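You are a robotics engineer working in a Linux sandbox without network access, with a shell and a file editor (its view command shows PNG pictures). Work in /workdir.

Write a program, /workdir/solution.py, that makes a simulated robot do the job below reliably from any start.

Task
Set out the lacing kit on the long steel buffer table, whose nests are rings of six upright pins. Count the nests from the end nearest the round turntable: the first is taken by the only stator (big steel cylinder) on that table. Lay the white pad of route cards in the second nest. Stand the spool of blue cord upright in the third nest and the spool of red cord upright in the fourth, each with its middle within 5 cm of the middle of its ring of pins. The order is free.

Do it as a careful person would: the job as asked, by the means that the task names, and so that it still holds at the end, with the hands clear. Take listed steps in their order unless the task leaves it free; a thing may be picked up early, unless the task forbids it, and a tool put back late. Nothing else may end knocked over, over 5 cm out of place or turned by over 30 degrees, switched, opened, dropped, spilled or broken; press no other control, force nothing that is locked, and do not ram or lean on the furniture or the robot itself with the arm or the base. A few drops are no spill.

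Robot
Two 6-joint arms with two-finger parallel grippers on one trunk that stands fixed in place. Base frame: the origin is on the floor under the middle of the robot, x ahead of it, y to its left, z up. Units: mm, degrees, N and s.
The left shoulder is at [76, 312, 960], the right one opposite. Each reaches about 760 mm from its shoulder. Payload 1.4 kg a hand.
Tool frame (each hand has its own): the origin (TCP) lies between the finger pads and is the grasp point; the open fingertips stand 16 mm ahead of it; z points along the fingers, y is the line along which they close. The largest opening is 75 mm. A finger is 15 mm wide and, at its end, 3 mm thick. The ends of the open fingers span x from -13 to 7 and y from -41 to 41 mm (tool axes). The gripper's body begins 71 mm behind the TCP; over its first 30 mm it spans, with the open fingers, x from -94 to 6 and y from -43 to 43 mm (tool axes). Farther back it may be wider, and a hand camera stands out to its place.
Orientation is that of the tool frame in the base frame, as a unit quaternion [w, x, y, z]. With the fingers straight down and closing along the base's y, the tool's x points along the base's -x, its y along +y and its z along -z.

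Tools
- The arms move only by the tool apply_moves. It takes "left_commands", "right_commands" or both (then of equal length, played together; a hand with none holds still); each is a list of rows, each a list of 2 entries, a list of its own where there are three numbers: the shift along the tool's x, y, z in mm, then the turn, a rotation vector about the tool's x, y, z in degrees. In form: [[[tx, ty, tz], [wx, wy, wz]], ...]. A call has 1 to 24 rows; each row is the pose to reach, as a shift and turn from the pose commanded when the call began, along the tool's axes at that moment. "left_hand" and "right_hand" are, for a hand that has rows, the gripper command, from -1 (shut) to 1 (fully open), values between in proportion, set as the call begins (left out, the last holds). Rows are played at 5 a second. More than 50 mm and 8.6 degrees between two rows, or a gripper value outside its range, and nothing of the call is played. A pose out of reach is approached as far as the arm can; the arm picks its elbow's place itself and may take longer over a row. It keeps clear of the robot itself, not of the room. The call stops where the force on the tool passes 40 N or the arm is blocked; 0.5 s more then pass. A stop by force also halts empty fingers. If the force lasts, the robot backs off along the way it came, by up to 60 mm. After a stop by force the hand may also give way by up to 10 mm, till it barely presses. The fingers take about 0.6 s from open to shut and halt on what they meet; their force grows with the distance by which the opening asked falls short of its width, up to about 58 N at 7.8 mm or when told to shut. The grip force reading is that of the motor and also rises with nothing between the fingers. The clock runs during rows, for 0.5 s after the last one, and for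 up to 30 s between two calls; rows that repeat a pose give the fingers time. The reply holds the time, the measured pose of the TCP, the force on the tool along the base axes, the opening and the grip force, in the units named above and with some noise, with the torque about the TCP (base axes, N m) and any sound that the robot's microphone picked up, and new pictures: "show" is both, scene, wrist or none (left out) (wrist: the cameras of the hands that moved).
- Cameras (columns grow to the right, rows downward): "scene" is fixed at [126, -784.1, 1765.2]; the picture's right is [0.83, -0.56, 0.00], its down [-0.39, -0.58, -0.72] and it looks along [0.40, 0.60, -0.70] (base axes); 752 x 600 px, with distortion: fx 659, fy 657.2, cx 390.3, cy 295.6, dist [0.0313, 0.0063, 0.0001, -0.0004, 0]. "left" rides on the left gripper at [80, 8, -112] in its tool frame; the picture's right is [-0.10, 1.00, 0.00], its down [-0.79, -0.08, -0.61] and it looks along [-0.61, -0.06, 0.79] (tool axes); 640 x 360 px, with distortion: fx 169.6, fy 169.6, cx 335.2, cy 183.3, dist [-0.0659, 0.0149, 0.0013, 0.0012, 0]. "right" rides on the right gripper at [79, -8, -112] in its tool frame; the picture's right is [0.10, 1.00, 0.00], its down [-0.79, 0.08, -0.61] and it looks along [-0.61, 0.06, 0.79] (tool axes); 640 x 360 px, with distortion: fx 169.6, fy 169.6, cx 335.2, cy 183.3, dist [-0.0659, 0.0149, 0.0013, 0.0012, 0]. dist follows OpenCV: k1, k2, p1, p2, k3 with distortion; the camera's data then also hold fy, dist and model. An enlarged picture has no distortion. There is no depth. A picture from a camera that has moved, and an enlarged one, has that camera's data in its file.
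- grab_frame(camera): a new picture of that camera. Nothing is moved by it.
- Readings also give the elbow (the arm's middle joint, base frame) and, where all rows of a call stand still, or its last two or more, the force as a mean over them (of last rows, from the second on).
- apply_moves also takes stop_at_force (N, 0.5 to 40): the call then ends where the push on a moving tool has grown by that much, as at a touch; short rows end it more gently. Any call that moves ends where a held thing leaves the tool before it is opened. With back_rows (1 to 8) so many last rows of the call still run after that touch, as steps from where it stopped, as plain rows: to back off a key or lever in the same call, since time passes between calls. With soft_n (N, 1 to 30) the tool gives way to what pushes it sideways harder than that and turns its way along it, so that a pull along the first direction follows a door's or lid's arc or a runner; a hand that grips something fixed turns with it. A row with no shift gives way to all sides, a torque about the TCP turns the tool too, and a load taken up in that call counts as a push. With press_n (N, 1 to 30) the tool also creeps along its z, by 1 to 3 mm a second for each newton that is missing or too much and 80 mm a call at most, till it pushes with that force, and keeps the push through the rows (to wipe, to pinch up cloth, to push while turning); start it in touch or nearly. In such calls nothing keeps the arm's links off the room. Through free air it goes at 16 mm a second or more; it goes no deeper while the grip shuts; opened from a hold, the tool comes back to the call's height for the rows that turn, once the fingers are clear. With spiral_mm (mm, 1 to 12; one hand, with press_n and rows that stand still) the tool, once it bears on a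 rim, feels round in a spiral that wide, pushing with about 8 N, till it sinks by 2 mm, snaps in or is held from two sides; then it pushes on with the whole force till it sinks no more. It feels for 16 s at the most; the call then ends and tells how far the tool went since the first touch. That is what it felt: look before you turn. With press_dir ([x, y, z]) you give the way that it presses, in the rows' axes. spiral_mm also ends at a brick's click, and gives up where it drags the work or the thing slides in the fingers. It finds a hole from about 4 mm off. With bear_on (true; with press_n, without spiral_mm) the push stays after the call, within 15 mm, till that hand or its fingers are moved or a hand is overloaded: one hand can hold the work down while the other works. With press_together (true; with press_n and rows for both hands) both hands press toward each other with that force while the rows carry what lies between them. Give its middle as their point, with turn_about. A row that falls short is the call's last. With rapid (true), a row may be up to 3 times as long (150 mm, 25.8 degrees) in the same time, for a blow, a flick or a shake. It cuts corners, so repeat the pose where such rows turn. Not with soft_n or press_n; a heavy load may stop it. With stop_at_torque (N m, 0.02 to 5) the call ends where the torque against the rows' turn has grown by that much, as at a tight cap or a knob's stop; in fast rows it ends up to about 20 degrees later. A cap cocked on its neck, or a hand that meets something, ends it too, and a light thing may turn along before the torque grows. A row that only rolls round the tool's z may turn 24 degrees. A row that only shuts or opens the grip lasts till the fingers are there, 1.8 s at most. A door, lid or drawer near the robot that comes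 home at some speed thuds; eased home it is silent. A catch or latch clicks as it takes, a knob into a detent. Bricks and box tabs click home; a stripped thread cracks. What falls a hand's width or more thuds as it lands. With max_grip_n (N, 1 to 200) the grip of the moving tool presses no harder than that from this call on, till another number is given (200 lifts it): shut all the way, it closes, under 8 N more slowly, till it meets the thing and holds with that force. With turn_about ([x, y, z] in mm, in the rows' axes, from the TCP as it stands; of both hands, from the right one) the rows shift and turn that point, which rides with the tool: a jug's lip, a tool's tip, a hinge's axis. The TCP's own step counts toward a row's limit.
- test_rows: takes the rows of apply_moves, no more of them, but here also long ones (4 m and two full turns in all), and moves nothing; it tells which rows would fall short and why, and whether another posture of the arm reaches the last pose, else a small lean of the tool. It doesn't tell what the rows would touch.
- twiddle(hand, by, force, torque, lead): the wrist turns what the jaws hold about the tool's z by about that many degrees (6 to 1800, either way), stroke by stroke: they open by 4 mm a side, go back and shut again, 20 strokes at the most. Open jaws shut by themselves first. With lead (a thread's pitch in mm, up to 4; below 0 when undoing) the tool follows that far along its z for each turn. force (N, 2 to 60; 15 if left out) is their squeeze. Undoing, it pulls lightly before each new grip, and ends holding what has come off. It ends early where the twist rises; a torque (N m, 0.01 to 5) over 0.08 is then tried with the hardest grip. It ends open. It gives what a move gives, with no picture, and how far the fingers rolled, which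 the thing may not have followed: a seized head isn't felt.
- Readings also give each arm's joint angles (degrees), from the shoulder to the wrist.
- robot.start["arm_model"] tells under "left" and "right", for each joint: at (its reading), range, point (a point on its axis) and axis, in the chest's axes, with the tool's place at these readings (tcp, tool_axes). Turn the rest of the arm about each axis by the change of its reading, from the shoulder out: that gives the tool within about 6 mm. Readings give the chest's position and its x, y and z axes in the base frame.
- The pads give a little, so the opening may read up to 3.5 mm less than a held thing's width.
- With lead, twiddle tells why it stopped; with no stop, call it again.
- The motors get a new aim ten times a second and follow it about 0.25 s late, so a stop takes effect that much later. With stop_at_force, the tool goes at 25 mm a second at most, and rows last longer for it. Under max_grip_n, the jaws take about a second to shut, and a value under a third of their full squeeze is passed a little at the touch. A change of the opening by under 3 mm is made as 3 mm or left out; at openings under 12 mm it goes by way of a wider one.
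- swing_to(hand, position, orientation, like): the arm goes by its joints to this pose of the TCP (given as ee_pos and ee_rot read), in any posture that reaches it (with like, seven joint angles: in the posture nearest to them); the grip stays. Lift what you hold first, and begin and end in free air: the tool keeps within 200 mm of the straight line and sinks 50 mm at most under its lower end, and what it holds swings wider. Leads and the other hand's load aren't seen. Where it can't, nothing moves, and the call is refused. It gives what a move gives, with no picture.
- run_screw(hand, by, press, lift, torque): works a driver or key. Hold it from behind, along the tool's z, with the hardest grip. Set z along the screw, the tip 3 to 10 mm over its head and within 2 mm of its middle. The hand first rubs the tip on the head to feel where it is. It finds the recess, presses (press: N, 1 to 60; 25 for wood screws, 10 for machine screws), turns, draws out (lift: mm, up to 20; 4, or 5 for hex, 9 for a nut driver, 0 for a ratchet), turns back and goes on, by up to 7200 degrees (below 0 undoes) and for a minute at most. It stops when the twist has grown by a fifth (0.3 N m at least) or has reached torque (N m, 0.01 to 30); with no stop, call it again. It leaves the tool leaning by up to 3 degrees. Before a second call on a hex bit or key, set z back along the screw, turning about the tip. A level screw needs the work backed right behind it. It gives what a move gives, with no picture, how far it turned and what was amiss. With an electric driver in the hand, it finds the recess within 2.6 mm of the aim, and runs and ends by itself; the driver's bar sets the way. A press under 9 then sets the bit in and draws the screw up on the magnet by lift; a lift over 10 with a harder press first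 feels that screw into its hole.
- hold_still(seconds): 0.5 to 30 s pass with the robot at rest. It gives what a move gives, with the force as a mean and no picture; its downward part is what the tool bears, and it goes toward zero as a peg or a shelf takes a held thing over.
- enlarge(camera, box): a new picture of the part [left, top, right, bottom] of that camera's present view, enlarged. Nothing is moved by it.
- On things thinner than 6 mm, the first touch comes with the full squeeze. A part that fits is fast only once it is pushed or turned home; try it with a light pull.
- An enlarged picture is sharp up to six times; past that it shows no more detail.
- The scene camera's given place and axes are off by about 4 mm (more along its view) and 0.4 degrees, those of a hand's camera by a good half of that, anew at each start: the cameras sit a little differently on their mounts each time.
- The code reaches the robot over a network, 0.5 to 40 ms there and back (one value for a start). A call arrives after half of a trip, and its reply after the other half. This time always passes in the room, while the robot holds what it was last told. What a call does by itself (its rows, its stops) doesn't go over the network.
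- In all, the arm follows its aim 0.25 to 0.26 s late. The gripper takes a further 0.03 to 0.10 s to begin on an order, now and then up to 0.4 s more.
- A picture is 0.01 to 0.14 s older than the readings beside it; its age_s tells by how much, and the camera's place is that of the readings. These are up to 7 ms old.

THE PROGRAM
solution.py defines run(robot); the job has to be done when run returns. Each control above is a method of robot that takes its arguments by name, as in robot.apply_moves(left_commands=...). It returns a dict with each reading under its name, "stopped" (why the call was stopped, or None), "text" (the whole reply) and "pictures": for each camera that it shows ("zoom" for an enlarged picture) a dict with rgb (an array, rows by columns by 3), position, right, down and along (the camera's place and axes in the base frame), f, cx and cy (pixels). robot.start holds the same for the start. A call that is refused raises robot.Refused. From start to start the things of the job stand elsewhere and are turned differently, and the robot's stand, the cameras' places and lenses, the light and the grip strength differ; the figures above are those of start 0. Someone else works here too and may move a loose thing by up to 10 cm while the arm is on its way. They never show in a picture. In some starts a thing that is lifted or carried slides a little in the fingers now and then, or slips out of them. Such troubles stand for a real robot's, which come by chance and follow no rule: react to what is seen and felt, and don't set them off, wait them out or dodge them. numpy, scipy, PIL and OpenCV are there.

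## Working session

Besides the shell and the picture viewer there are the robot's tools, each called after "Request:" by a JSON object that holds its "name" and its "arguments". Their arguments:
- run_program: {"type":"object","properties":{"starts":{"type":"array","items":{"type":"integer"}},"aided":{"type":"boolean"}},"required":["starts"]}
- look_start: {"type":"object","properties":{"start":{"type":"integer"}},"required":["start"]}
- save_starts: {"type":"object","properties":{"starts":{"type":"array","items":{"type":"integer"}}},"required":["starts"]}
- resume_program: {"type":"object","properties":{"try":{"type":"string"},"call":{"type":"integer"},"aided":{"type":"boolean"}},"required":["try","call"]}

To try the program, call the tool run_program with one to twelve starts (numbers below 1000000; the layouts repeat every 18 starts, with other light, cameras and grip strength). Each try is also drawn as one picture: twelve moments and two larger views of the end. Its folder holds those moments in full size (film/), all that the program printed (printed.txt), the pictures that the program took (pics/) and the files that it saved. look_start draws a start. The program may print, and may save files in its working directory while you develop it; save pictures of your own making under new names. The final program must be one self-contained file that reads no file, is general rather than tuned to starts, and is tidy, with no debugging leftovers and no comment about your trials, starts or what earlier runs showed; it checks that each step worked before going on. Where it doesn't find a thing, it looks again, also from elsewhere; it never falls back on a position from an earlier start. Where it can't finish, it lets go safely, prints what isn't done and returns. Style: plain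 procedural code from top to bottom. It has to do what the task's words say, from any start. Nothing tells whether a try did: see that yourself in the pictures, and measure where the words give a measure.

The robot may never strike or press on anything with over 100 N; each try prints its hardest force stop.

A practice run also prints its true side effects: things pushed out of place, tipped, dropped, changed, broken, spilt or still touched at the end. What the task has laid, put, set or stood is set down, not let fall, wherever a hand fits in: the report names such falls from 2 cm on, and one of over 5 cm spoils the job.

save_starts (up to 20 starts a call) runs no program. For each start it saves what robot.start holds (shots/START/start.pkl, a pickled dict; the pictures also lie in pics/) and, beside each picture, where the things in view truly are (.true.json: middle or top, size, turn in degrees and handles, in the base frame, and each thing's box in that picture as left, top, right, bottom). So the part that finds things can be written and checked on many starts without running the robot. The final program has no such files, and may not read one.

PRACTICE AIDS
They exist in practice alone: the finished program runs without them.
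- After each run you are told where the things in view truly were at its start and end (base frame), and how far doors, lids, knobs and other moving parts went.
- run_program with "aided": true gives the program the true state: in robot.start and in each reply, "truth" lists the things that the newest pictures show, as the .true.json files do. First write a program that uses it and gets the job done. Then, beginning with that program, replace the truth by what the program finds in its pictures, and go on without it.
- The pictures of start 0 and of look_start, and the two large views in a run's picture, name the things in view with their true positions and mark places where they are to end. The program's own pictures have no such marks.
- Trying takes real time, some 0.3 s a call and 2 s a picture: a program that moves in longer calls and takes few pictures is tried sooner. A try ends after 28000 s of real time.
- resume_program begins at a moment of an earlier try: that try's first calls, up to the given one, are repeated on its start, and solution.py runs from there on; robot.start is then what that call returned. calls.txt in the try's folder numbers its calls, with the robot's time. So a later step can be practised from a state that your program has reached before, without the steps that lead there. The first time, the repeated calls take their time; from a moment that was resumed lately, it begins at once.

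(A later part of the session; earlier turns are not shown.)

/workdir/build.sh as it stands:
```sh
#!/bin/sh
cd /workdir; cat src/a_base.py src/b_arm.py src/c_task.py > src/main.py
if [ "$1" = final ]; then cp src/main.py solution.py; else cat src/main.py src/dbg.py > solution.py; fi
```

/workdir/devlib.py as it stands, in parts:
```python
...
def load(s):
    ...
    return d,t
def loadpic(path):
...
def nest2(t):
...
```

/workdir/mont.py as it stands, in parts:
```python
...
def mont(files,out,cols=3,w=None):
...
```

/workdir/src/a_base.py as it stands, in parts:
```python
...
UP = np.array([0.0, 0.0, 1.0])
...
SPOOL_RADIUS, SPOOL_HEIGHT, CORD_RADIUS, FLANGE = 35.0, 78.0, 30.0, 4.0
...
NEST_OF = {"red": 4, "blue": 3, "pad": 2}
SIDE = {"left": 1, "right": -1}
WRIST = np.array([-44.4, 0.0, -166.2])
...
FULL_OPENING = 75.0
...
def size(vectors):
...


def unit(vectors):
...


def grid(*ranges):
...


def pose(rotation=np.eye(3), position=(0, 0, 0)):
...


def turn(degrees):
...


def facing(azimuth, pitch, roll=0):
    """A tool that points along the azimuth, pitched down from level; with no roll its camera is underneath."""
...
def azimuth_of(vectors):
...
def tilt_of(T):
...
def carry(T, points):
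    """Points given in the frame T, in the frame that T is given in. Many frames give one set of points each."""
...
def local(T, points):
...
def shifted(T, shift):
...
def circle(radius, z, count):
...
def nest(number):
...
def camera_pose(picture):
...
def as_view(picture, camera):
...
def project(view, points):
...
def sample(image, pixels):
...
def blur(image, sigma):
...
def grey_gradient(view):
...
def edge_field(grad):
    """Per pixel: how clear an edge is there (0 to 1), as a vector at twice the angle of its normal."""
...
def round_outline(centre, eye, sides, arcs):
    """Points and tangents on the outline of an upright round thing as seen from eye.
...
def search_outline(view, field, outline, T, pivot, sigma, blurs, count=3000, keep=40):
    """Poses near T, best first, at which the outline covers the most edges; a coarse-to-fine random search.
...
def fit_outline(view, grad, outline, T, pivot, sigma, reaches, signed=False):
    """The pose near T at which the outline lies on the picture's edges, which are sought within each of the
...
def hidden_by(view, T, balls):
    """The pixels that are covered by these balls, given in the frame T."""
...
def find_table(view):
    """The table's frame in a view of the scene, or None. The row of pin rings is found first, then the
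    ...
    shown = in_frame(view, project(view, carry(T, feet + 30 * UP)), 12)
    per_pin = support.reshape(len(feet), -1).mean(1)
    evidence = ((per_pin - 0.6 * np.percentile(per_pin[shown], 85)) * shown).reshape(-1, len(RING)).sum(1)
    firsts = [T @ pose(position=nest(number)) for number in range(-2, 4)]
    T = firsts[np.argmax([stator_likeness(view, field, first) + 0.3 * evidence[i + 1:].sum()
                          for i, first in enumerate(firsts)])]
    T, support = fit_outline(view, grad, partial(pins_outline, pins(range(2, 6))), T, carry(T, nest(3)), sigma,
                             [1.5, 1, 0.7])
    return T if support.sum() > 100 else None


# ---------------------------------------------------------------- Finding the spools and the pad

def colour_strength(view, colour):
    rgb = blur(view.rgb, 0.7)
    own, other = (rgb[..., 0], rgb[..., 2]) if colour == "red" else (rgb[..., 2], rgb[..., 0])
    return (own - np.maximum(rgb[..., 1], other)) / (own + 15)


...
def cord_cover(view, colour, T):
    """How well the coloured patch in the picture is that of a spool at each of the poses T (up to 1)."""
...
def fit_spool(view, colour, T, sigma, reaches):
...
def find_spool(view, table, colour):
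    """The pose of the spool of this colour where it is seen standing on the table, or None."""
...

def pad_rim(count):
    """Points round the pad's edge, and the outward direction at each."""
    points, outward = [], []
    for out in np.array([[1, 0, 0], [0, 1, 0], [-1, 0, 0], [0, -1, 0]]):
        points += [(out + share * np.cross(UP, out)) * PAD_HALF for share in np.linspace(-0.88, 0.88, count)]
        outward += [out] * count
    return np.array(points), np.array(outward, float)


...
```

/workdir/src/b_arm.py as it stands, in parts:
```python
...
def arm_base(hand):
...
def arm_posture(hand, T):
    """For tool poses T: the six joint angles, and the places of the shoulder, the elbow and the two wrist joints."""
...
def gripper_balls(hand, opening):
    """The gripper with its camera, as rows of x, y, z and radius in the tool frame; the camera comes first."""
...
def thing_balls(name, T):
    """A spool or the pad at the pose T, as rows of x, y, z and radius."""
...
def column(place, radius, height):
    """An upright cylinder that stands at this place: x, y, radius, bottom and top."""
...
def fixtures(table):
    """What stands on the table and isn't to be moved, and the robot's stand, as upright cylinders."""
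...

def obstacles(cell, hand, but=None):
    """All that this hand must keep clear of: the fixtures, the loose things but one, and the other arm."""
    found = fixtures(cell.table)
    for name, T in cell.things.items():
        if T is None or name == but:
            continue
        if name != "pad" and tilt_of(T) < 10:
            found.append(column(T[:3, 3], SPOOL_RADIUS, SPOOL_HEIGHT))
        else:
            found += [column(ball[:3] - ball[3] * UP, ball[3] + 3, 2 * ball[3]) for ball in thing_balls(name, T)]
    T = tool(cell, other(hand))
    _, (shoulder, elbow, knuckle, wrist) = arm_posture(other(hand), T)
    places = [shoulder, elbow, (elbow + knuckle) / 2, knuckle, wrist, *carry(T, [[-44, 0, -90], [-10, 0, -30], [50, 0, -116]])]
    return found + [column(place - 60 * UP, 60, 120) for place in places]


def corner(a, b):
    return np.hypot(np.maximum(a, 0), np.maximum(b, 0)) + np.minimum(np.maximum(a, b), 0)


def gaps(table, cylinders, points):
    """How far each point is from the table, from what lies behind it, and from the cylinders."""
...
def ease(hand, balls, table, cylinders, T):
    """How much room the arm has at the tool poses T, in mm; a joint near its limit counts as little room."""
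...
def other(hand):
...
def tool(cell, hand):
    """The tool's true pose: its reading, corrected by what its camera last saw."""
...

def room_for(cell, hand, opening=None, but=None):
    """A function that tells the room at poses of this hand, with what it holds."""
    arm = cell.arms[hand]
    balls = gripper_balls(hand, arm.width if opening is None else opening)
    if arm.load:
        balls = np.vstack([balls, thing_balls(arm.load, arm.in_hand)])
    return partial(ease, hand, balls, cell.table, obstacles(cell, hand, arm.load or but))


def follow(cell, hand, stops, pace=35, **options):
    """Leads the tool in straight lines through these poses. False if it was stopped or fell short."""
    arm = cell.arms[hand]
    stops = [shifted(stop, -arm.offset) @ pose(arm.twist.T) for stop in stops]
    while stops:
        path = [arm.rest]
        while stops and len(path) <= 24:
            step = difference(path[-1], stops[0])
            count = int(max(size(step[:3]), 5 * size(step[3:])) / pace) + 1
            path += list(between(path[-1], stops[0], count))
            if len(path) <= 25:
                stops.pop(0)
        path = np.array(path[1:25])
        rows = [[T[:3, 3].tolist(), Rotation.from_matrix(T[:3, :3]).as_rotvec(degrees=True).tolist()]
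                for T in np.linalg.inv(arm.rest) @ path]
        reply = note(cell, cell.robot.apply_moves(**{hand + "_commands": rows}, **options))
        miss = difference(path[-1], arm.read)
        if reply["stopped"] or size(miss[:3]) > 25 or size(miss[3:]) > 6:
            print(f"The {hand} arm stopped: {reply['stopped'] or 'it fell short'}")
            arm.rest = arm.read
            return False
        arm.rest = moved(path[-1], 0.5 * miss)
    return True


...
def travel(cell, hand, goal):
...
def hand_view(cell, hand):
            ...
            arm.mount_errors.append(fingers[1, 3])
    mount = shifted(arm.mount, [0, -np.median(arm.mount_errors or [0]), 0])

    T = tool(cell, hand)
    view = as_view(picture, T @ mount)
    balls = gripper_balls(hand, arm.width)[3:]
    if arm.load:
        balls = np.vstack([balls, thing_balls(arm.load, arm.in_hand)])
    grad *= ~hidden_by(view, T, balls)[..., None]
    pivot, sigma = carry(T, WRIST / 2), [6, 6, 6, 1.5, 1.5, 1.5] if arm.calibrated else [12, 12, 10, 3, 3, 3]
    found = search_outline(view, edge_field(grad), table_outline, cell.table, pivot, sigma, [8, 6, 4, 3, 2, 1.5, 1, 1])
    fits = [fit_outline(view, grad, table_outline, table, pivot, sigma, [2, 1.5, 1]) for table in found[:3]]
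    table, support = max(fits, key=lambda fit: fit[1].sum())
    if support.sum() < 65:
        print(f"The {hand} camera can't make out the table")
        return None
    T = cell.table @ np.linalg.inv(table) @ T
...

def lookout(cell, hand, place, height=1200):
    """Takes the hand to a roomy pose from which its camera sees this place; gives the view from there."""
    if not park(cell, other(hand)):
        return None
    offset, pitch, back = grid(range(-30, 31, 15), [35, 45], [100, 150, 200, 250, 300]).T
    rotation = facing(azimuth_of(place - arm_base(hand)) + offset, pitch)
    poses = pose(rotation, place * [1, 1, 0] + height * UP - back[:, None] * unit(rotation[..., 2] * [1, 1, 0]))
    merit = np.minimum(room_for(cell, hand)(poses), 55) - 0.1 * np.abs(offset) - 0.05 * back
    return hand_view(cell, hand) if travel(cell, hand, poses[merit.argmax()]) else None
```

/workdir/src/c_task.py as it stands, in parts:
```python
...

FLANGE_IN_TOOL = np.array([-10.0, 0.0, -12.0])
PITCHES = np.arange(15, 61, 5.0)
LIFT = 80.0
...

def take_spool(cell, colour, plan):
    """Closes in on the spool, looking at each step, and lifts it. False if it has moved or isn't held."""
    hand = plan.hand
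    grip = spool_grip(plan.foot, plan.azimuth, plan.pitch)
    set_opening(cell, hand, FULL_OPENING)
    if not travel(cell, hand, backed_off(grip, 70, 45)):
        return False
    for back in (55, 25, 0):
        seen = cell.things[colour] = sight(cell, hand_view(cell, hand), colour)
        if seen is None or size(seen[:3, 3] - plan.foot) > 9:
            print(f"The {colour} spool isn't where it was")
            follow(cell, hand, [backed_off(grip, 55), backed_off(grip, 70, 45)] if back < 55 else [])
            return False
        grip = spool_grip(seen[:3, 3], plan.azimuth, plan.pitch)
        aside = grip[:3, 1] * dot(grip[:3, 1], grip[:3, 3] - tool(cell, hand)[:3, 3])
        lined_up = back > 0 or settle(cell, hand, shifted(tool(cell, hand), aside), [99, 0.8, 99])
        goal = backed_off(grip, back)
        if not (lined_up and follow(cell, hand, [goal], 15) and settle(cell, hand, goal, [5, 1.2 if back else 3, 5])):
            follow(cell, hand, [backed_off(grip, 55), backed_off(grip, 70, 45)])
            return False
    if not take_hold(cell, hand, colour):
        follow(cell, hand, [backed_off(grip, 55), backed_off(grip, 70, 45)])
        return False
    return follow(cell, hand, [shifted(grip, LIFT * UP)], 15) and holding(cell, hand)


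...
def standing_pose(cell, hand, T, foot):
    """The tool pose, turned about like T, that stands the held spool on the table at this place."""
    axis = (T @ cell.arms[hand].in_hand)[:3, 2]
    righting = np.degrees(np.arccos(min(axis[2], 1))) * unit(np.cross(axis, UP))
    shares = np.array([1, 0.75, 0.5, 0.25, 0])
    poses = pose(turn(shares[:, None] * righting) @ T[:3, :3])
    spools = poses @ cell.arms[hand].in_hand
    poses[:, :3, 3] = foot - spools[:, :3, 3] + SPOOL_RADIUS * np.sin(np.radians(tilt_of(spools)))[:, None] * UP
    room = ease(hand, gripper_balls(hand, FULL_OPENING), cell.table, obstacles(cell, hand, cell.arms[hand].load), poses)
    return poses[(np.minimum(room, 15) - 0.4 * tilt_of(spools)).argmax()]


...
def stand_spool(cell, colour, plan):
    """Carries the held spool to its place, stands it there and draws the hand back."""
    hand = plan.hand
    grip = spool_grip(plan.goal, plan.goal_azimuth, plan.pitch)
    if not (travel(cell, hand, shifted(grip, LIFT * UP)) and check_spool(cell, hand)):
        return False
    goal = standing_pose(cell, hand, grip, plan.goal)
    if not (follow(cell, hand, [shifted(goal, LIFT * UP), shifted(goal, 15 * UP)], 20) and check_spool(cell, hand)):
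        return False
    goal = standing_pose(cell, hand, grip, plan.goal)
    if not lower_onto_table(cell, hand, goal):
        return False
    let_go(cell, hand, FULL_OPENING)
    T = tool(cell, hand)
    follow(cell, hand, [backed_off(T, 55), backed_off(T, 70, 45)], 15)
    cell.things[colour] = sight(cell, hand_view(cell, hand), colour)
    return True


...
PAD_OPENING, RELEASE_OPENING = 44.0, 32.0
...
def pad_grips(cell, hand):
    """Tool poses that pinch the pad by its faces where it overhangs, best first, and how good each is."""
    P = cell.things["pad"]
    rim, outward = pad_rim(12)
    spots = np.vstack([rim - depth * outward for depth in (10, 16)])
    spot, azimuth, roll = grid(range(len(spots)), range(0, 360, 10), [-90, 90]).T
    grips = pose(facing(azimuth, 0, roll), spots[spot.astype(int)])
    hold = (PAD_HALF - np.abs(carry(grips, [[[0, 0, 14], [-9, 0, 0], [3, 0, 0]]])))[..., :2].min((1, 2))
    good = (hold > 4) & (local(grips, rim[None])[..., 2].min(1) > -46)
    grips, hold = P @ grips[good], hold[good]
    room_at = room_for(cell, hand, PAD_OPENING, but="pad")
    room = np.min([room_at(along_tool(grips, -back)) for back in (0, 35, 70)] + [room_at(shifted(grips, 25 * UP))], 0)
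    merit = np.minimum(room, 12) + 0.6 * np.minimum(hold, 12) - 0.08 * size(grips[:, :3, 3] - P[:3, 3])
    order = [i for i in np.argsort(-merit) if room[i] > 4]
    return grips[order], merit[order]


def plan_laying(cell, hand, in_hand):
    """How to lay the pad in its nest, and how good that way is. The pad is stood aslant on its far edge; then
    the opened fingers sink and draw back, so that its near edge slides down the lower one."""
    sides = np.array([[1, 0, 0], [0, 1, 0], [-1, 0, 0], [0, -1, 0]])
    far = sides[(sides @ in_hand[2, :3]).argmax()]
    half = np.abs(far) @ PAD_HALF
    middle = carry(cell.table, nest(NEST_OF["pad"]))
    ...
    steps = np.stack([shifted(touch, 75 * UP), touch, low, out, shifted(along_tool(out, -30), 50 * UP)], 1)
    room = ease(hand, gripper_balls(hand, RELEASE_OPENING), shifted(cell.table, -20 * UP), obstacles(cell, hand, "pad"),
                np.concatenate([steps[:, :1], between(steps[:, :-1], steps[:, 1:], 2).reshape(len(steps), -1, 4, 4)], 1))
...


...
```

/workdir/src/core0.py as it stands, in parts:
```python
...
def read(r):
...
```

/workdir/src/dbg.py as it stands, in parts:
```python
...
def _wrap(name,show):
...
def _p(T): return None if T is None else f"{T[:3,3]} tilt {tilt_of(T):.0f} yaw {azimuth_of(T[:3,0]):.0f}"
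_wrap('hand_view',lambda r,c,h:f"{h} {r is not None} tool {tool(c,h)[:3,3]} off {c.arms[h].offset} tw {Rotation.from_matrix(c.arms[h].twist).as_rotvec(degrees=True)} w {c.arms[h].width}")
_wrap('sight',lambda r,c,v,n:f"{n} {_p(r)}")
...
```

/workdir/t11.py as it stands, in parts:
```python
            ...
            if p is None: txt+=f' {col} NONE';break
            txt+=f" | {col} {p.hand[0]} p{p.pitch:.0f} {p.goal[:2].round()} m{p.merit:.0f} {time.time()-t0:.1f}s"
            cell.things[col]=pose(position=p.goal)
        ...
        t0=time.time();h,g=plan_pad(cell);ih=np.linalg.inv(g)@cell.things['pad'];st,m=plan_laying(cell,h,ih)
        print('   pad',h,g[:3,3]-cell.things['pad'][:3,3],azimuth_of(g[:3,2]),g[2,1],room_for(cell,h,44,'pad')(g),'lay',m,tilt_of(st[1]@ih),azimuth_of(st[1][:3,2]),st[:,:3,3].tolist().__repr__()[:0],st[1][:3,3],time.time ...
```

```bash
cd /workdir; python3 - <<'E'
s=open('src/b_arm.py').read()
a=s.index('def obstacles');b=s.index('def corner')
s=s[:a]+'''def obstacles(cell, but=None):
    """The fixtures and the loose things, but for one, as upright cylinders."""
    found = fixtures(cell.table)
    for name, T in cell.things.items():
        if T is None or name == but:
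            continue
        if name != "pad" and tilt_of(T) < 10:
            found.append(column(T[:3, 3], SPOOL_RADIUS, SPOOL_HEIGHT))
        else:
            found += [column(ball[:3] - ball[3] * UP, ball[3] + 3, 2 * ball[3]) for ball in thing_balls(name, T)]
    return found


def arm_columns(hand, T):
    _, (shoulder, elbow, knuckle, wrist) = arm_posture(hand, T)
    gripper = carry(T, [[-44, 0, -90], [-10, 0, -30], [50, 0, -116]])
    return [column(place - 60 * UP, 60, 120) for place in (shoulder, elbow, (elbow + knuckle) / 2, knuckle, wrist, *gripper)]


'''+s[b:]
a=s.index('def room_for');b=s.index('def follow')
s=s[:a]+'''def room_for(cell, hand):
    """A function that tells the room at poses of this hand as it is now, with what it holds."""
    arm = cell.arms[hand]
    balls = gripper_balls(hand, arm.width)
    if arm.load:
        balls = np.vstack([balls, thing_balls(arm.load, arm.in_hand)])
    cylinders = obstacles(cell, arm.load) + arm_columns(other(hand), tool(cell, other(hand)))
    return partial(ease, hand, balls, cell.table, cylinders)


def room_around(cell, hand, name, opening):
    """A function that tells the room at poses of this hand round a thing, which itself doesn't count."""
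    return partial(ease, hand, gripper_balls(hand, opening), cell.table, obstacles(cell, name))


'''+s[b:]
open('src/b_arm.py','w').write(s)

s=open('src/c_task.py').read()
a=s.index('FLANGE_IN_TOOL =');b=s.index('def take_spool')
s=s[:a]+'''# A spool is held by its top flange; a hold is the tool's pitch and how far behind the fingertips the flange lies.
HOLDS = grid(range(15, 61, 5), [28, 20, 13])


def spool_grip(foot, azimuth, hold):
    pitch, depth = hold[..., 0], hold[..., 1]
    flange = np.stack([-0.35 * depth, 0 * depth, 16 - depth], -1)
    return pose(facing(azimuth, pitch), foot + (SPOOL_HEIGHT - FLANGE / 2) * UP) @ pose(position=-flange)


def backed_off(grip, distance, rise=0):
    """A pose on the way in to a spool. The way is shallow, so that the fingertips pass under the flange's rim."""
    return shifted(grip, (0.5 * distance + rise) * UP - 0.866 * distance * unit(grip[..., :3, 2] * [1, 1, 0]))


def raised(grip):
    """The pose in which a held spool clears the pins; the tool is pitched up a little, for the sake of its reach."""
    return shifted(grip, 85 * UP) @ pose(turn([0, -10, 0]))


def best_grips(cell, hand, colour, feet):
    """For a spool at each of these places and for each hold: how good the best grip is, and its azimuth."""
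    offsets = np.arange(-56, 57, 7)
    azimuths = azimuth_of(feet - arm_base(hand))[:, None, None] + offsets + np.zeros((len(HOLDS), 1))
    grips = spool_grip(feet[:, None, None], azimuths, HOLDS[:, None])
    room_at = room_around(cell, hand, colour, FULL_OPENING)
    room = room_at(grips)
    for poses in (raised(grips), shifted(grips, 30 * UP), backed_off(grips, 25), backed_off(grips, 55),
                  backed_off(grips, 70, 45)):
        some = room > 0
        if some.any():
            room[some] = np.minimum(room[some], room_at(poses[some]))
    merit = np.minimum(room, 22) - 0.04 * np.abs(offsets)
    merit -= 0.12 * np.abs(HOLDS[:, :1] - 48) + 0.45 * (28 - HOLDS[:, 1:])
    merit[room < 3] = -np.inf
    return merit.max(-1), np.take_along_axis(azimuths, merit.argmax(-1)[..., None], -1)[..., 0]


def free_spots(cell, colour, spots):
    """Those of the spots, given in the table's frame, where a spool can stand clear of all else."""
    feet = carry(cell.table, spots)
    return feet[gaps(shifted(cell.table, -100 * UP), obstacles(cell, colour), feet + 10 * UP) > SPOOL_RADIUS + 14]


def plan_spool(cell, colour):
    """Which hand takes the spool and how, and where and how it sets it down: in its nest or, where one arm
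    doesn't reach both places well, at a spot from which the other can take it on. None if there is no way."""
    foot, middle = cell.things[colour][:3, 3], nest(NEST_OF[colour])
    goals = free_spots(cell, colour, middle + np.vstack([[0, 0, 0], circle(12, 0, 6), circle(24, 0, 8)]))
    if len(goals) == 0:
        return None
    takes = {hand: best_grips(cell, hand, colour, foot[None]) for hand in SIDE}
    ends = {hand: best_grips(cell, hand, colour, goals) for hand in SIDE}
    off_middle = 0.25 * size(goals - carry(cell.table, middle))[:, None]
    options = [(np.minimum(takes[hand][0], ends[hand][0]) + 0.1 * ends[hand][0] - off_middle, hand, goals, ends[hand][1])
               for hand in SIDE]
    between_arms = local(cell.table, [0, 0, 0])[1] + np.arange(-130, 131, 20)
    spots = free_spots(cell, colour, grid(np.arange(-80, 61, 20), between_arms, [0]))
    if max(option[0].max() for option in options) < 12 and len(spots):
        stops = {hand: best_grips(cell, hand, colour, spots) for hand in SIDE}
        for hand in SIDE:
            onward = np.minimum(stops[other(hand)][0], ends[other(hand)][0].max(0)).max(1, keepdims=True)
            second_half = np.minimum(stops[hand][0], onward)
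            options.append((np.minimum(takes[hand][0], second_half) + 0.1 * second_half - 7, hand, spots, stops[hand][1]))
    merit, hand, feet, azimuths = max(options, key=lambda option: option[0].max())
    spot, hold = np.unravel_index(merit.argmax(), merit.shape)
    if np.isinf(merit.max()):
        return None
    return SimpleNamespace(hand=hand, hold=HOLDS[hold], foot=foot, azimuth=takes[hand][1][0, hold],
                           goal=feet[spot], goal_azimuth=azimuths[spot, hold], merit=merit.max())


'''+s[b:]
s=s.replace('plan.pitch','plan.hold')
s=s.replace('[shifted(grip, LIFT * UP)], 15)','[shifted(grip, 30 * UP), raised(grip)], 15)')
s=s.replace('travel(cell, hand, shifted(grip, LIFT * UP))','travel(cell, hand, raised(grip))')
s=s.replace('[shifted(goal, LIFT * UP), shifted(goal, 15 * UP)]','[raised(goal), shifted(goal, 30 * UP), shifted(goal, 15 * UP)]')
s=s.replace('ease(hand, gripper_balls(hand, FULL_OPENING), cell.table, obstacles(cell, hand, cell.arms[hand].load), poses)','room_around(cell, hand, cell.arms[hand].load, FULL_OPENING)(poses)')
s=s.replace('room_for(cell, hand, PAD_OPENING, but="pad")','room_around(cell, hand, "pad", PAD_OPENING)')
s=s.replace('obstacles(cell, hand, "pad")','obstacles(cell, "pad")')
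open('src/c_task.py','w').write(s)
s=open('t11.py').read()
s=s.replace('p{p.pitch:.0f} {p.goal[:2].round()} m{p.merit:.0f}','{p.hold} {p.goal[:2].round()} m{p.merit:.0f} r{room_around(cell,p.hand,col,75)(spool_grip(p.foot,p.azimuth,p.hold)):.0f} pitch{np.degrees(np.arcsin(-raised(spool_grip(p.foot,p.azimuth,p.hold))[2,2])):.0f}').replace("room_for(cell,h,44,'pad')","room_around(cell,h,'pad',44)")
open('t11.py','w').write(s)
E
./build.sh; export OMP_NUM_THREADS=1; (python3 t11.py 0 1 2 3 4 5 6 7 8 > o1.txt &  python3 t11.py 9 10 11 12 13 14 15 16 17 > o2.txt; wait); cat o1.txt o2.txt
```

```text
0  | red r [45. 28.] [ 532. -500.] m23 r22 pitch35 1.2s | blue l [25. 13.] [472. 130.] m-7 r12 pitch15 5.2s | blue r [30. 28.] [ 532. -195.] m20 r28 pitch20 1.3s
   pad left [-37.8 -58.    0. ] 20.000000000000004 -1.0 10.654925842285156 lay 10.142582244873047 55.00000000000001 -24.52918473639147  [ 485.9   74.5 1076.7] 1.3039007186889648
1  | red r [30. 28.] [ 532. -500.] m19 r23 pitch20 1.2s | blue l [35. 28.] [492. 110.] m15 r23 pitch25 4.3s | blue r [35. 28.] [ 532. -195.] m21 r21 pitch25 1.0s
2  | red r [50. 28.] [ 532. -500.] m24 r26 pitch40 1.0s | blue l [40. 28.] [512.  70.] m15 r25 pitch30 4.5s | blue r [35. 28.] [ 532. -195.] m21 r29 pitch25 1.2s
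3  | red r [50. 28.] [ 532. -500.] m24 r23 pitch40 1.0s | blue l [40. 28.] [512.  70.] m15 r27 pitch30 4.5s | blue r [35. 28.] [ 532. -195.] m21 r29 pitch25 1.0s
4  | red r [40. 28.] [ 532. -500.] m8 r7 pitch30 0.8s | blue l [40. 28.] [512.  70.] m15 r32 pitch30 4.3s | blue r [35. 28.] [ 532. -195.] m21 r29 pitch25 1.2s
5  | red r [45. 28.] [ 532. -500.] m22 r23 pitch35 1.1s | blue r [30. 28.] [ 532. -195.] m20 r22 pitch20 1.3s
6  | red r [45. 28.] [ 532. -500.] m21 r20 pitch35 1.0s | blue l [40. 28.] [512.  70.] m15 r25 pitch30 4.6s | blue r [35. 28.] [ 532. -195.] m21 r29 pitch25 1.0s
7  | red r [45. 28.] [ 532. -500.] m24 r22 pitch35 0.9s | blue r [30. 28.] [ 532. -195.] m17 r19 pitch20 1.0s
8  | red r [30. 28.] [ 532. -500.] m11 r11 pitch20 1.4s | blue l [40. 28.] [512.  70.] m15 r25 pitch30 5.5s | blue r [35. 28.] [ 532. -195.] m21 r29 pitch25 1.5s
9  | red r [50. 28.] [ 482. -500.] m23 r24 pitch40 1.5s | blue r [35. 28.] [ 482. -195.] m21 r24 pitch25 1.6s
   pad left [-37.8 -58.    0. ] 20.000000000000004 -1.0 10.654925842285156 lay 14.656568832397461 59.999999999999986 -23.186646394191186  [ 438.    70.5 1080.6] 1.6719396114349365
10  | red r [50. 28.] [ 532. -500.] m24 r34 pitch40 1.2s | blue r [30. 20.] [ 532. -195.] m14 r18 pitch20 1.4s
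11  | red r [50. 28.] [ 482. -500.] m23 r26 pitch40 1.3s | blue l [45. 28.] [462.  90.] m16 r24 pitch35 5.6s | blue r [40. 28.] [ 482. -195.] m22 r27 pitch30 1.3s
12  | red r [40. 28.] [ 532. -500.] m22 r23 pitch30 1.1s | blue l [40. 28.] [512.  70.] m15 r33 pitch30 4.8s | blue r [35. 28.] [ 532. -195.] m21 r29 pitch25 1.2s
13  | red r [20. 13.] [ 632. -500.] m1 r12 pitch10 0.8s | blue l [25. 20.] [572. 130.] m6 r20 pitch15 2.8s | blue r [20. 13.] [ 608. -195.] m7 r23 pitch10 2.5s
   pad left [-37.8 -58.    0. ] 20.000000000000004 -1.0 10.654918212890625 lay 0.7848380279541011 40.00000000000001 -27.96106047541813  [ 577.3   86.3 1061.7] 0.9117107391357422
14  | red r [50. 28.] [ 532. -500.] m24 r31 pitch40 0.9s | blue l [25. 28.] [492. 110.] m-4 r5 pitch15 4.5s | blue r [35. 28.] [ 532. -195.] m21 r21 pitch25 1.2s
15  | red r [50. 28.] [ 482. -550.] m24 r23 pitch40 1.2s | blue r [45. 28.] [ 482. -245.] m23 r29 pitch35 1.6s
   pad left [-37.8 -58.    0. ] 20.000000000000004 -1.0 10.654925842285156 lay 12.081552047729492 55.00000000000001 -22.230082288621873  [ 437.4   22.7 1076.7] 2.054211139678955
16  | red r [50. 28.] [ 532. -400.] m24 r24 pitch40 1.2s | blue l [30. 28.] [532. -95.] m18 r19 pitch20 1.1s
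   pad left [-37.8 -58.    0. ] 20.000000000000004 -1.0 10.654925842285156 lay 10.71392738342285 55.00000000000001 -23.397763827699425  [ 486.6  173.6 1076.7] 1.1347503662109375
17  | red r [45. 28.] [ 532. -500.] m22 r22 pitch35 0.9s | blue l [40. 28.] [512.  70.] m15 r25 pitch30 4.8s | blue r [35. 28.] [ 532. -195.] m21 r29 pitch25 1.4s
```

Request:
{"name": "run_program", "arguments": {"starts": [5]}}

```text
start 5: the program ran to its end; ended at 114 s after 79 calls; force stops 0; side effects: none; picture: runs/008_start5/film.png
truly, at the start (base frame, mm): lacing cord spool middle [482.0, -224.0, 1039.0], turned -110.0 degrees; buffer table fourth nest top [532.0, -500.0, 1000.0], turned 90.0 degrees; lacing cord spool middle [480.0, 93.0, 1039.0], turned -116.0 degrees; buffer table third nest top [532.0, -195.0, 1000.0], turned 90.0 degrees; pad of route cards middle [530.0, 350.0, 1210.0], turned 90.0 degrees; buffer table second nest top [532.0, 110.0, 1000.0], turned 90.0 degrees; stator middle [532.0, 415.0, 1152.0], turned 78.0 degrees; lacing cord spool middle [532.0, -714.0, 1039.0], turned 90.0 degrees
truly, at the end (base frame, mm): lacing cord spool middle [482.0, -224.0, 1039.0], turned -110.0 degrees; buffer table fourth nest top [532.0, -500.0, 1000.0], turned 90.0 degrees; lacing cord spool middle [480.0, 93.0, 1039.0], turned -116.0 degrees; buffer table third nest top [532.0, -195.0, 1000.0], turned 90.0 degrees; pad of route cards middle [530.0, 350.0, 1210.0], turned 90.0 degrees; buffer table second nest top [532.0, 110.0, 1000.0], turned 90.0 degrees; stator middle [532.0, 415.0, 1152.0], turned 78.0 degrees; lacing cord spool middle [532.0, -714.0, 1039.0], turned 90.0 degrees
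ere it was
red spool: right hand, from [ 487. -226.] to [ 536. -502.] namespace(hand='right', hold=array([30., 28.]), foot=array([ 487.1, -225.8, 1000. ]), azimuth=np.float64(16.858988468809827), goal=array([ 536.2, -502.1, 1000. ]), goal_azimuth=np.float64(-29.99385584898228), merit=np.float64(21.35399179077148))
   . plan_route ends 52 57 least 52
   . hand_view right True tool [ 431.5 -240.7 1145.2] off [ 1.2 -2.7  9.8] tw [ 2.3 -2.9 -4.8] w 75.1
   . sight red [ 485.8 -226.1 1000. ] tilt 0 yaw -0
   . hand_view right True tool [ 445.3 -238.7 1090.3] off [ 1.6 -3.5 10.1] tw [ 2.5 -2.7 -4.7] w 75.1
   . sight red [ 497.1 -223.  1000. ] tilt 0 yaw -0
The red spool isn't where it was
red spool: right hand, from [ 497. -223.] to [ 536. -502.] namespace(hand='right', hold=array([45., 28.]), foot=array([ 497.1, -223. , 1000. ]), azimuth=np.float64(16.99449489934404), goal=array([ 536.2, -502.1, 1000. ]), goal_azimuth=np.float64(-22.99385584898228), merit=np.float64(23.51430532836914))
   . plan_route ends 55 56 least 55
   . hand_view right True tool [ 440.  -241.7 1141.3] off [ 2.9 -3.5  8.3] tw [ 2.4 -3.1 -4.6] w 75.1
   . sight red [ 486.5 -225.8 1000. ] tilt 0 yaw -0
The red spool isn't where it was
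red spool: right hand, from [ 487. -226.] to [ 536. -502.] namespace(hand='right', hold=array([30., 28.]), foot=array([ 486.5, -225.8, 1000. ]), azimuth=np.float64(16.86566940324588), goal=array([ 536.2, -502.1, 1000. ]), goal_azimuth=np.float64(-29.99385584898228), merit=np.float64(21.098651214599606))
   . plan_route ends 54 57 least 54
   . hand_view right True tool [ 432.9 -240.6 1143.1] off [ 1.3 -2.5  9.6] tw [ 2.4 -3.  -4.9] w 75.1
   . sight red [ 485.7 -226.  1000. ] tilt 0 yaw -0
   . hand_view right True tool [ 445.7 -238.8 1089.3] off [ 2.  -3.   9.9] tw [ 2.4 -2.9 -4.7] w 75.1
   . sight red [ 496.7 -223.2 1000. ] tilt 0 yaw -0
The red spool isn't where it was
red spool: right hand, from [ 497. -223.] to [ 536. -502.] namespace(hand='right', hold=array([45., 28.]), foot=array([ 496.7, -223.2, 1000. ]), azimuth=np.float64(16.969223325932887), goal=array([ 536.2, -502.1, 1000. ]), goal_azimuth=np.float64(-22.99385584898228), merit=np.float64(23.51430532836914))
   . plan_route ends 56 56 least 56
   . hand_view right True tool [ 440.3 -241.4 1143. ] off [ 3.3 -3.2  8.2] tw [ 2.5 -3.  -4.6] w 75.1
   . sight red [ 486.6 -225.5 1000. ] tilt 0 yaw -0
The red spool isn't where it was
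   . plan_route ends 55 118 least 55
not done: ['red', 'blue', 'pad']
```

```bash
cd /workdir; cat >> src/dbg.py <<'E'
import pickle
_N=[0]
def _keep(name):
    f=globals()[name]
    def g(c,h):
        r=f(c,h);_N[0]+=1
        if r is not None:
            a=c.arms[h];v=dict(vars(r));v['rgb']=r.rgb.astype(np.uint8)
            pickle.dump(dict(view=v,table=c.table,hand=h,tool=tool(c,h),things=dict(c.things),load=a.load,in_hand=a.in_hand,width=a.width),open(f'view{_N[0]:03d}.pkl','wb'))
        print(f'   . view{_N[0]:03d}',end='')
        return r
    globals()[name]=g
_keep('hand_view')
_hv=hand_view
E
python3 - <<'E'
s=open('/workdir/src/dbg.py').read()
l=[x for x in s.split('\n') if x.startswith("_wrap('hand_view'")][0]
s=s.replace(l+'\n','').replace('_hv=hand_view',l)
open('/workdir/src/dbg.py','w').write(s)
E
ls runs/008_start5/pics | grep png | head -12 | tr '\n' ' '; python3 mont.py pics/m.png 2 900 $(ls runs/008_start5/pics/*right.png | sed -n '3,4p')
```

```text
000_left.png 000_right.png 000_scene.png 001_scene.png 002_scene.png 003_scene.png 006_right.png 009_right.png 012_right.png 017_right.png 021_right.png 024_right.png 
```

View /workdir/pics/m.png

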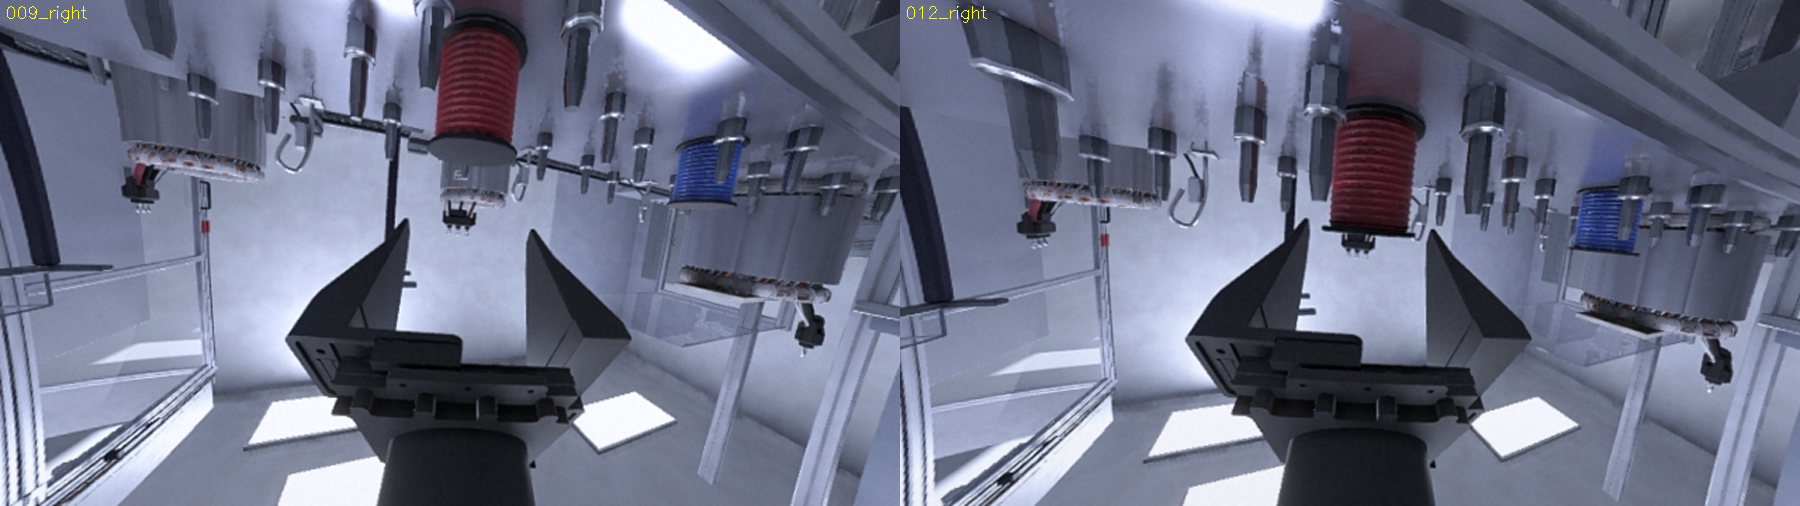

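```bash
cd /workdir; python3 - <<'E'
s=open('src/b_arm.py').read()
a=s.index('    grad *= ~hidden_by');b=s.index('def lookout')
s=s[:a]+'''    sigma = [6, 6, 6, 1.5, 1.5, 1.5] if arm.calibrated else [12, 12, 10, 3, 3, 3]
    table = fit_table(view, grad * ~hidden_by(view, T, balls)[..., None], cell.table, carry(T, WRIST / 2), sigma)
    if table is None:
        print(f"The {hand} camera can't make out the table")
        return None
    T = cell.table @ np.linalg.inv(table) @ T
    arm.twist, arm.offset, arm.calibrated = arm.read[:3, :3].T @ T[:3, :3], T[:3, 3] - arm.read[:3, 3], True
    return as_view(picture, T @ mount)


'''+s[b:]
open('src/b_arm.py','w').write(s)
s=open('src/a_base.py').read()
s=s.replace('''    return T if support.sum() > 100 else None
''','''    return T if support.sum() > 100 else None


def fit_table(view, grad, table, pivot, sigma):
    """Where the table appears to be in a hand camera's view, near where it should be, or None."""
    found = search_outline(view, edge_field(grad), table_outline, table, pivot, sigma, [8, 6, 4, 3, 2, 1.5, 1, 1])
    fits = [fit_outline(view, grad, table_outline, T, pivot, sigma, [2, 1.5, 1]) for T in found[:3]]
    T, support = max(fits, key=lambda fit: fit[1].sum())
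    return T if support.sum() > 65 else None
''')
open('src/a_base.py','w').write(s)
E
./build.sh; cat > off.py <<'E'
exec(open('src/main.py').read())
import devlib as D,time,sys,glob,pickle
from mont import mont
np.set_printoptions(suppress=True,precision=1,linewidth=200)
_d,_t=D.load(0);MOUNT={}
for h in SIDE:
    w,x,y,z=_d[h+'_ee_rot'];MOUNT[h]=np.linalg.inv(pose(Rotation.from_quat([x,y,z,w]).as_matrix(),_d[h+'_ee_pos']))@camera_pose(_d['pictures'][h])
def truth(s):
    _,t=D.load(s%18);c=D.nest2(t)
    sp=sorted([np.array(o['centre'])-39*UP for o in t if 'spool' in o['name'] and o['centre'][1]>-600],key=lambda c:c[1])
    return pose(position=[c[0],c[1]+305,1000]),dict(red=sp[0],blue=sp[1])
def regview(f,table):
    h='left' if 'left' in f else 'right';p=D.loadpic(f);v=as_view(p,camera_pose(p));T=v.pose@np.linalg.inv(MOUNT[h])
    t=fit_table(v,grey_gradient(v)*~hidden_by(v,T,gripper_balls(h,75)[3:])[...,None],table,carry(T,WRIST/2),[12,12,10,3,3,3])
    return None if t is None else as_view(p,table@np.linalg.inv(t)@v.pose)
def loadview(f):
    d=pickle.load(open(f,'rb'));v=SimpleNamespace(**d['view']);v.rgb=v.rgb.astype(np.float32);return v,SimpleNamespace(**d)
def draw(view,items,k=2,crop=None):
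    im=cv2.resize(view.rgb[...,::-1].astype(np.uint8),None,fx=k,fy=k,interpolation=cv2.INTER_CUBIC)
    for T,outline,c in items:
        px=project(view,carry(T,outline(local(T,view.eye))[0]))
        for q in px: cv2.circle(im,tuple(((q+.5)*k-.5).round().astype(int)),1,c,-1)
    if crop is not None:
        q=(project(view,np.array([crop[0]]))[0]+.5)*k
        im=cv2.getRectSubPix(im,(crop[1]*k,crop[2]*k),(float(q[0]),float(q[1])))
    return im
E
cat > t12.py <<'E'
exec(open('off.py').read())
table,sp=truth(5);ims=[]
for f in sorted(glob.glob('runs/008_start5/pics/*right.png'))[1:5]:
    v=regview(f,table);S=find_spool(v,table,'red');T=pose(position=sp['red'])
    S2,su=fit_spool(v,'red',S,[10,10,.01,.01,.01,.01],[8,5,3,2,1.5,1])
    S3,su3=fit_spool(v,'red',T,[10,10,.01,.01,.01,.01],[3,2,1.5,1])
    print(v.eye,S[:3,3]-sp['red'],S2[:3,3]-sp['red'],su,S3[:3,3]-sp['red'],su3,cord_cover(v,'red',np.array([S,T]))*10)
    ims.append(draw(v,[(S,cord_outline,(0,255,255)),(T,cord_outline,(0,255,0))],4,(sp['red']+39*UP,110,130)))
    cs=colour_strength(v,'red');v.rgb=np.dstack([np.clip(cs*400,0,255)]*3)
    ims.append(draw(v,[(T,cord_outline,(0,255,0))],4,(sp['red']+39*UP,110,130)))
mont(ims[2:6],'pics/m.png',4)
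E
python3 t12.py
```

```text
[ 251.5 -275.9 1203.7] [-1.6  0.7 -0. ] [-1.6  0.7 -0. ] 0.552804189364315 [-1.6  0.7 -0. ] 0.5546041076356527 [7.3 7.4]
[ 300.3 -286.5 1132. ] [-1.9 -0.2 -0. ] [-2.  -0.2 -0. ] 0.510634055224216 [-2.  -0.2 -0. ] 0.5116160000397888 [8.  7.3]
[ 312.8 -284.9 1073.5] [10.6  3.3 -0. ] [11.4  3.6 -0. ] 0.34969979483090585 [-3.5  0.8 -0. ] 0.3138842648463199 [6.2 5. ]
[ 310.1 -286.1 1172.1] [-1.2  0.1 -0. ] [-1.3  0.1 -0. ] 0.6217317351996433 [-1.2  0.1 -0. ] 0.6216200303126972 [6.9 7.1]
```

View /workdir/pics/m.png

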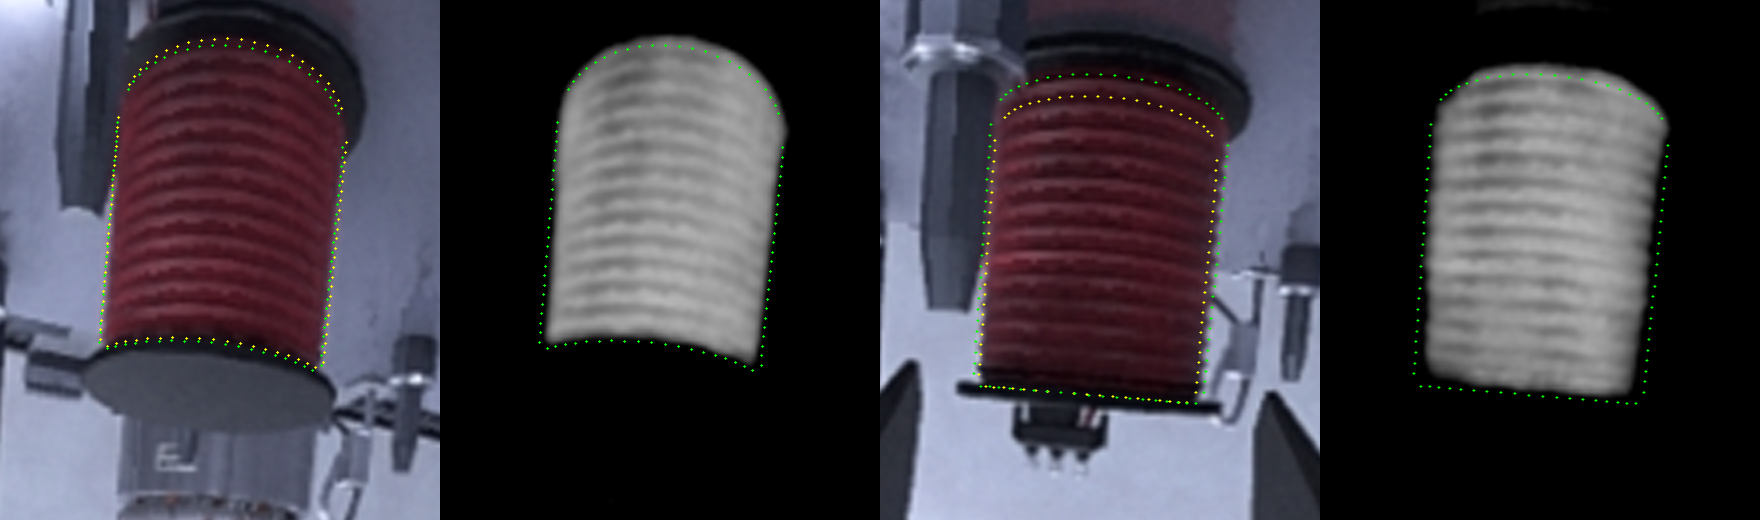

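```bash
cd /workdir; python3 - <<'E'
s=open('src/a_base.py').read()
a=s.index('def colour_strength');b=s.index('def pad_rim')
s=s[:a]+'''def cord_colour(view, colour):
    """Per pixel: how clearly it has the colour of this cord (0 to 1)."""
    rgb = blur(view.rgb, 0.7)
    rgb = rgb / np.median((rgb[::4, ::4] + 1) / (rgb[::4, ::4, 1:2] + 1), (0, 1))
    own, rest = (rgb[..., 0], rgb[..., 2]) if colour == "red" else (rgb[..., 2], rgb[..., 0])
    return np.clip(((own - np.maximum(rgb[..., 1], rest)) / (own + 15) - 0.17) / 0.15, 0, 1)


def cord_cover(view, cord, T):
    """How well the patch of cord colour in the picture is that of a spool at each of the poses T (up to 1)."""
    eye = local(T, view.eye)
    top = np.clip(72 - 8 * (eye[:, 2:] - SPOOL_HEIGHT) / size(eye[:, None, :2]), 15, 72)
    inside = grid([CORD_RADIUS], [-55, -20, 20, 55], [0.1, 0.5, 0.9])
    around = np.vstack([grid([36], [-90, 90], [15, 45]), grid([28], [-40, 0, 40], [SPOOL_HEIGHT]),
                        grid([34], [-40, 0, 40], [2])])
    cover = 0
    for sign, spots, z in ((1, inside, 6 + inside[:, 2] * (top - 6)), (-1, around, around[:, 2])):
        a = np.radians(azimuth_of(eye)[:, None] + spots[:, 1])
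        points = np.stack(np.broadcast_arrays(spots[:, 0] * np.cos(a), spots[:, 0] * np.sin(a), z), -1)
        cover += sign * sample(cord, project(view, carry(T, points))).mean(1)
    return cover


def spool_outline(eye):
    slope = (eye[2] - SPOOL_HEIGHT) / size(eye[:2])
    sides = [(CORD_RADIUS - 0.3, z) for z in np.linspace(12, max(68 - 18 * max(slope, 0), 13), 16)]
    sides += [(SPOOL_RADIUS, z) for z in (2, 75, 76, 77)]
    arcs = [(SPOOL_RADIUS, 0, range(-84, 85, 12)), (SPOOL_RADIUS, SPOOL_HEIGHT - FLANGE, range(-84, 85, 12)),
            (SPOOL_RADIUS, SPOOL_HEIGHT, range(96, 265, 8) if slope > 0 else range(-84, 85, 8))]
    return round_outline(np.zeros(3), eye, sides, arcs)


def fit_spool(view, T, pivot, sigma):
    grad = grey_gradient(view)
    T = search_outline(view, edge_field(grad), spool_outline, T, pivot, sigma, [3, 2, 1.5, 1, 0.7], 600, 12)[0]
    T, support = fit_outline(view, grad, spool_outline, T, pivot, sigma, [1.5, 1])
    return T, support.mean()


def find_spool(view, table, colour):
    """The pose of the spool of this colour where it is seen standing on the table, or None."""
    cord = cord_colour(view, colour)
    places = table @ pose(position=grid(np.arange(-135, 136, 3), np.arange(-1300, 0, 3), [0]))
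    cover = cord_cover(view, cord, places)
    T = pose(table[:3, :3], np.median(places[cover > cover.max() - 0.03, :3, 3], 0))
    T, support = fit_spool(view, T, T[:3, 3], [5, 5, 0.01, 0.01, 0.01, 0.01])
    return T, support, cord_cover(view, cord, T[None])[0]


'''+s[b:]
open('src/a_base.py','w').write(s)
E
./build.sh; cat > t12.py <<'E'
exec(open('off.py').read())
import os
if os.path.exists('hv.pkl'): V=pickle.load(open('hv.pkl','rb'))
else:
    V=[]
    for s,run in ((5,'008'),(2,'006'),(7,'006')):
        table,sp=truth(s)
        for f in sorted(glob.glob(f'runs/{run}_start{s}/pics/*_[lr]*.png'))[2:(6 if s==5 else 99)]:
            V.append((f[5:],regview(f,table),table,sp))
    for s in range(54):
        table,sp=truth(s);p=D.load(s)[0]['pictures']['scene'];v=as_view(p,camera_pose(p));T=find_table(v)
        V.append((f'scene{s}',as_view(p,table@np.linalg.inv(T)@v.pose),table,sp))
    for e in V: e[1].rgb=e[1].rgb.astype(np.uint8)
    pickle.dump(V,open('hv.pkl','wb'))
R=[]
for f,v,table,sp in V:
    v.rgb=v.rgb.astype(np.float32)
    for col in sp:
        S,su,cov=find_spool(v,table,col);e=S[:3,3]-sp[col];u=unit((sp[col]-v.eye)*[1,1,0])
        R.append((f,col,size(sp[col]-v.eye),e@u,e@np.cross(UP,u),su,cov))
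    v.rgb=None
good=[r for r in R if np.hypot(r[3],r[4])<15];bad=[r for r in R if np.hypot(r[3],r[4])>=15]
for r in good:
    if r[2]<300 or np.hypot(r[3],r[4])>5 or r[5]<.35 or r[6]<.65: print(r[0][-22:],r[1],'d %.0f range %.1f lat %.1f sup %.2f cov %.2f'%r[2:])
print(len(good),len(bad),np.percentile([r[5] for r in good],[5,50])*100,np.percentile([r[6] for r in good],[5,50])*100)
for r in sorted(bad,key=lambda r:-r[6])[:6]: print('BAD',r[0][-22:],r[1],'d %.0f range %.1f lat %.1f sup %.2f cov %.2f'%r[2:])
E
python3 t12.py
```

```text
rt5/pics/009_right.png red d 233 range 5.1 lat 0.4 sup 0.54 cov 1.00
rt5/pics/012_right.png red d 194 range 4.0 lat 0.0 sup 0.53 cov 0.98
rt5/pics/017_right.png red d 251 range -0.4 lat 0.1 sup 0.64 cov 1.00
rt2/pics/007_right.png red d 248 range -0.2 lat 0.1 sup 0.57 cov 1.00
rt2/pics/010_right.png red d 264 range -0.4 lat 0.0 sup 0.59 cov 1.00
rt2/pics/014_right.png red d 262 range 0.2 lat 0.0 sup 0.64 cov 1.00
rt2/pics/028_right.png red d 226 range -0.2 lat 0.3 sup 0.60 cov 1.00
art2/pics/035_left.png red d 441 range -7.6 lat -3.1 sup 0.47 cov 0.88
art2/pics/035_left.png blue d 297 range -0.9 lat 0.2 sup 0.63 cov 0.93
art2/pics/038_left.png red d 397 range -7.5 lat -2.7 sup 0.49 cov 0.90
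art2/pics/038_left.png blue d 238 range -0.6 lat 0.3 sup 0.60 cov 0.94
art2/pics/050_left.png red d 562 range -6.2 lat -0.6 sup 0.26 cov 0.50
art2/pics/063_left.png red d 643 range -9.1 lat -0.1 sup 0.48 cov 0.81
art2/pics/063_left.png blue d 482 range -4.8 lat -1.3 sup 0.51 cov 0.83
rt7/pics/004_right.png red d 294 range -1.0 lat -0.1 sup 0.58 cov 1.00
rt7/pics/007_right.png red d 238 range -1.3 lat -0.4 sup 0.55 cov 1.00
rt7/pics/011_right.png red d 247 range 2.7 lat 0.7 sup 0.53 cov 1.00
rt7/pics/014_right.png red d 252 range -0.5 lat 0.2 sup 0.57 cov 1.00
rt7/pics/014_right.png blue d 275 range -1.4 lat 0.5 sup 0.24 cov 0.50
rt7/pics/018_right.png red d 411 range -1.3 lat 1.0 sup 0.37 cov 0.50
rt7/pics/028_right.png blue d 283 range -0.7 lat 0.2 sup 0.59 cov 0.99
rt7/pics/031_right.png red d 253 range -0.8 lat 0.1 sup 0.57 cov 1.00
art7/pics/039_left.png blue d 298 range 1.7 lat 0.2 sup 0.58 cov 0.93
art7/pics/042_left.png blue d 241 range -0.2 lat 0.1 sup 0.60 cov 0.95
art7/pics/054_left.png red d 581 range -0.9 lat 0.4 sup 0.28 cov 0.75
art7/pics/054_left.png blue d 391 range 12.8 lat -2.3 sup 0.30 cov 0.48
scene3 blue d 1614 range 5.4 lat 0.4 sup 0.63 cov 0.87
scene10 blue d 949 range -2.9 lat 0.6 sup 0.57 cov 0.47
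153 27 [42.  62.8] [78.8 99.8]
BAD rt5/pics/012_right.png blue d 420 range 16.1 lat 0.1 sup 0.45 cov 0.63
BAD rt7/pics/028_right.png red d 304 range 65.1 lat 33.1 sup 0.23 cov 0.07
BAD rt2/pics/017_right.png red d 375 range -34.3 lat -40.4 sup 0.09 cov 0.00
BAD rt2/pics/017_right.png blue d 599 range -301.4 lat -118.0 sup 0.09 cov 0.00
BAD rt2/pics/021_right.png red d 345 range -72.9 lat -31.6 sup 0.09 cov 0.00
BAD rt2/pics/021_right.png blue d 587 range -341.3 lat -83.9 sup 0.09 cov 0.00
```

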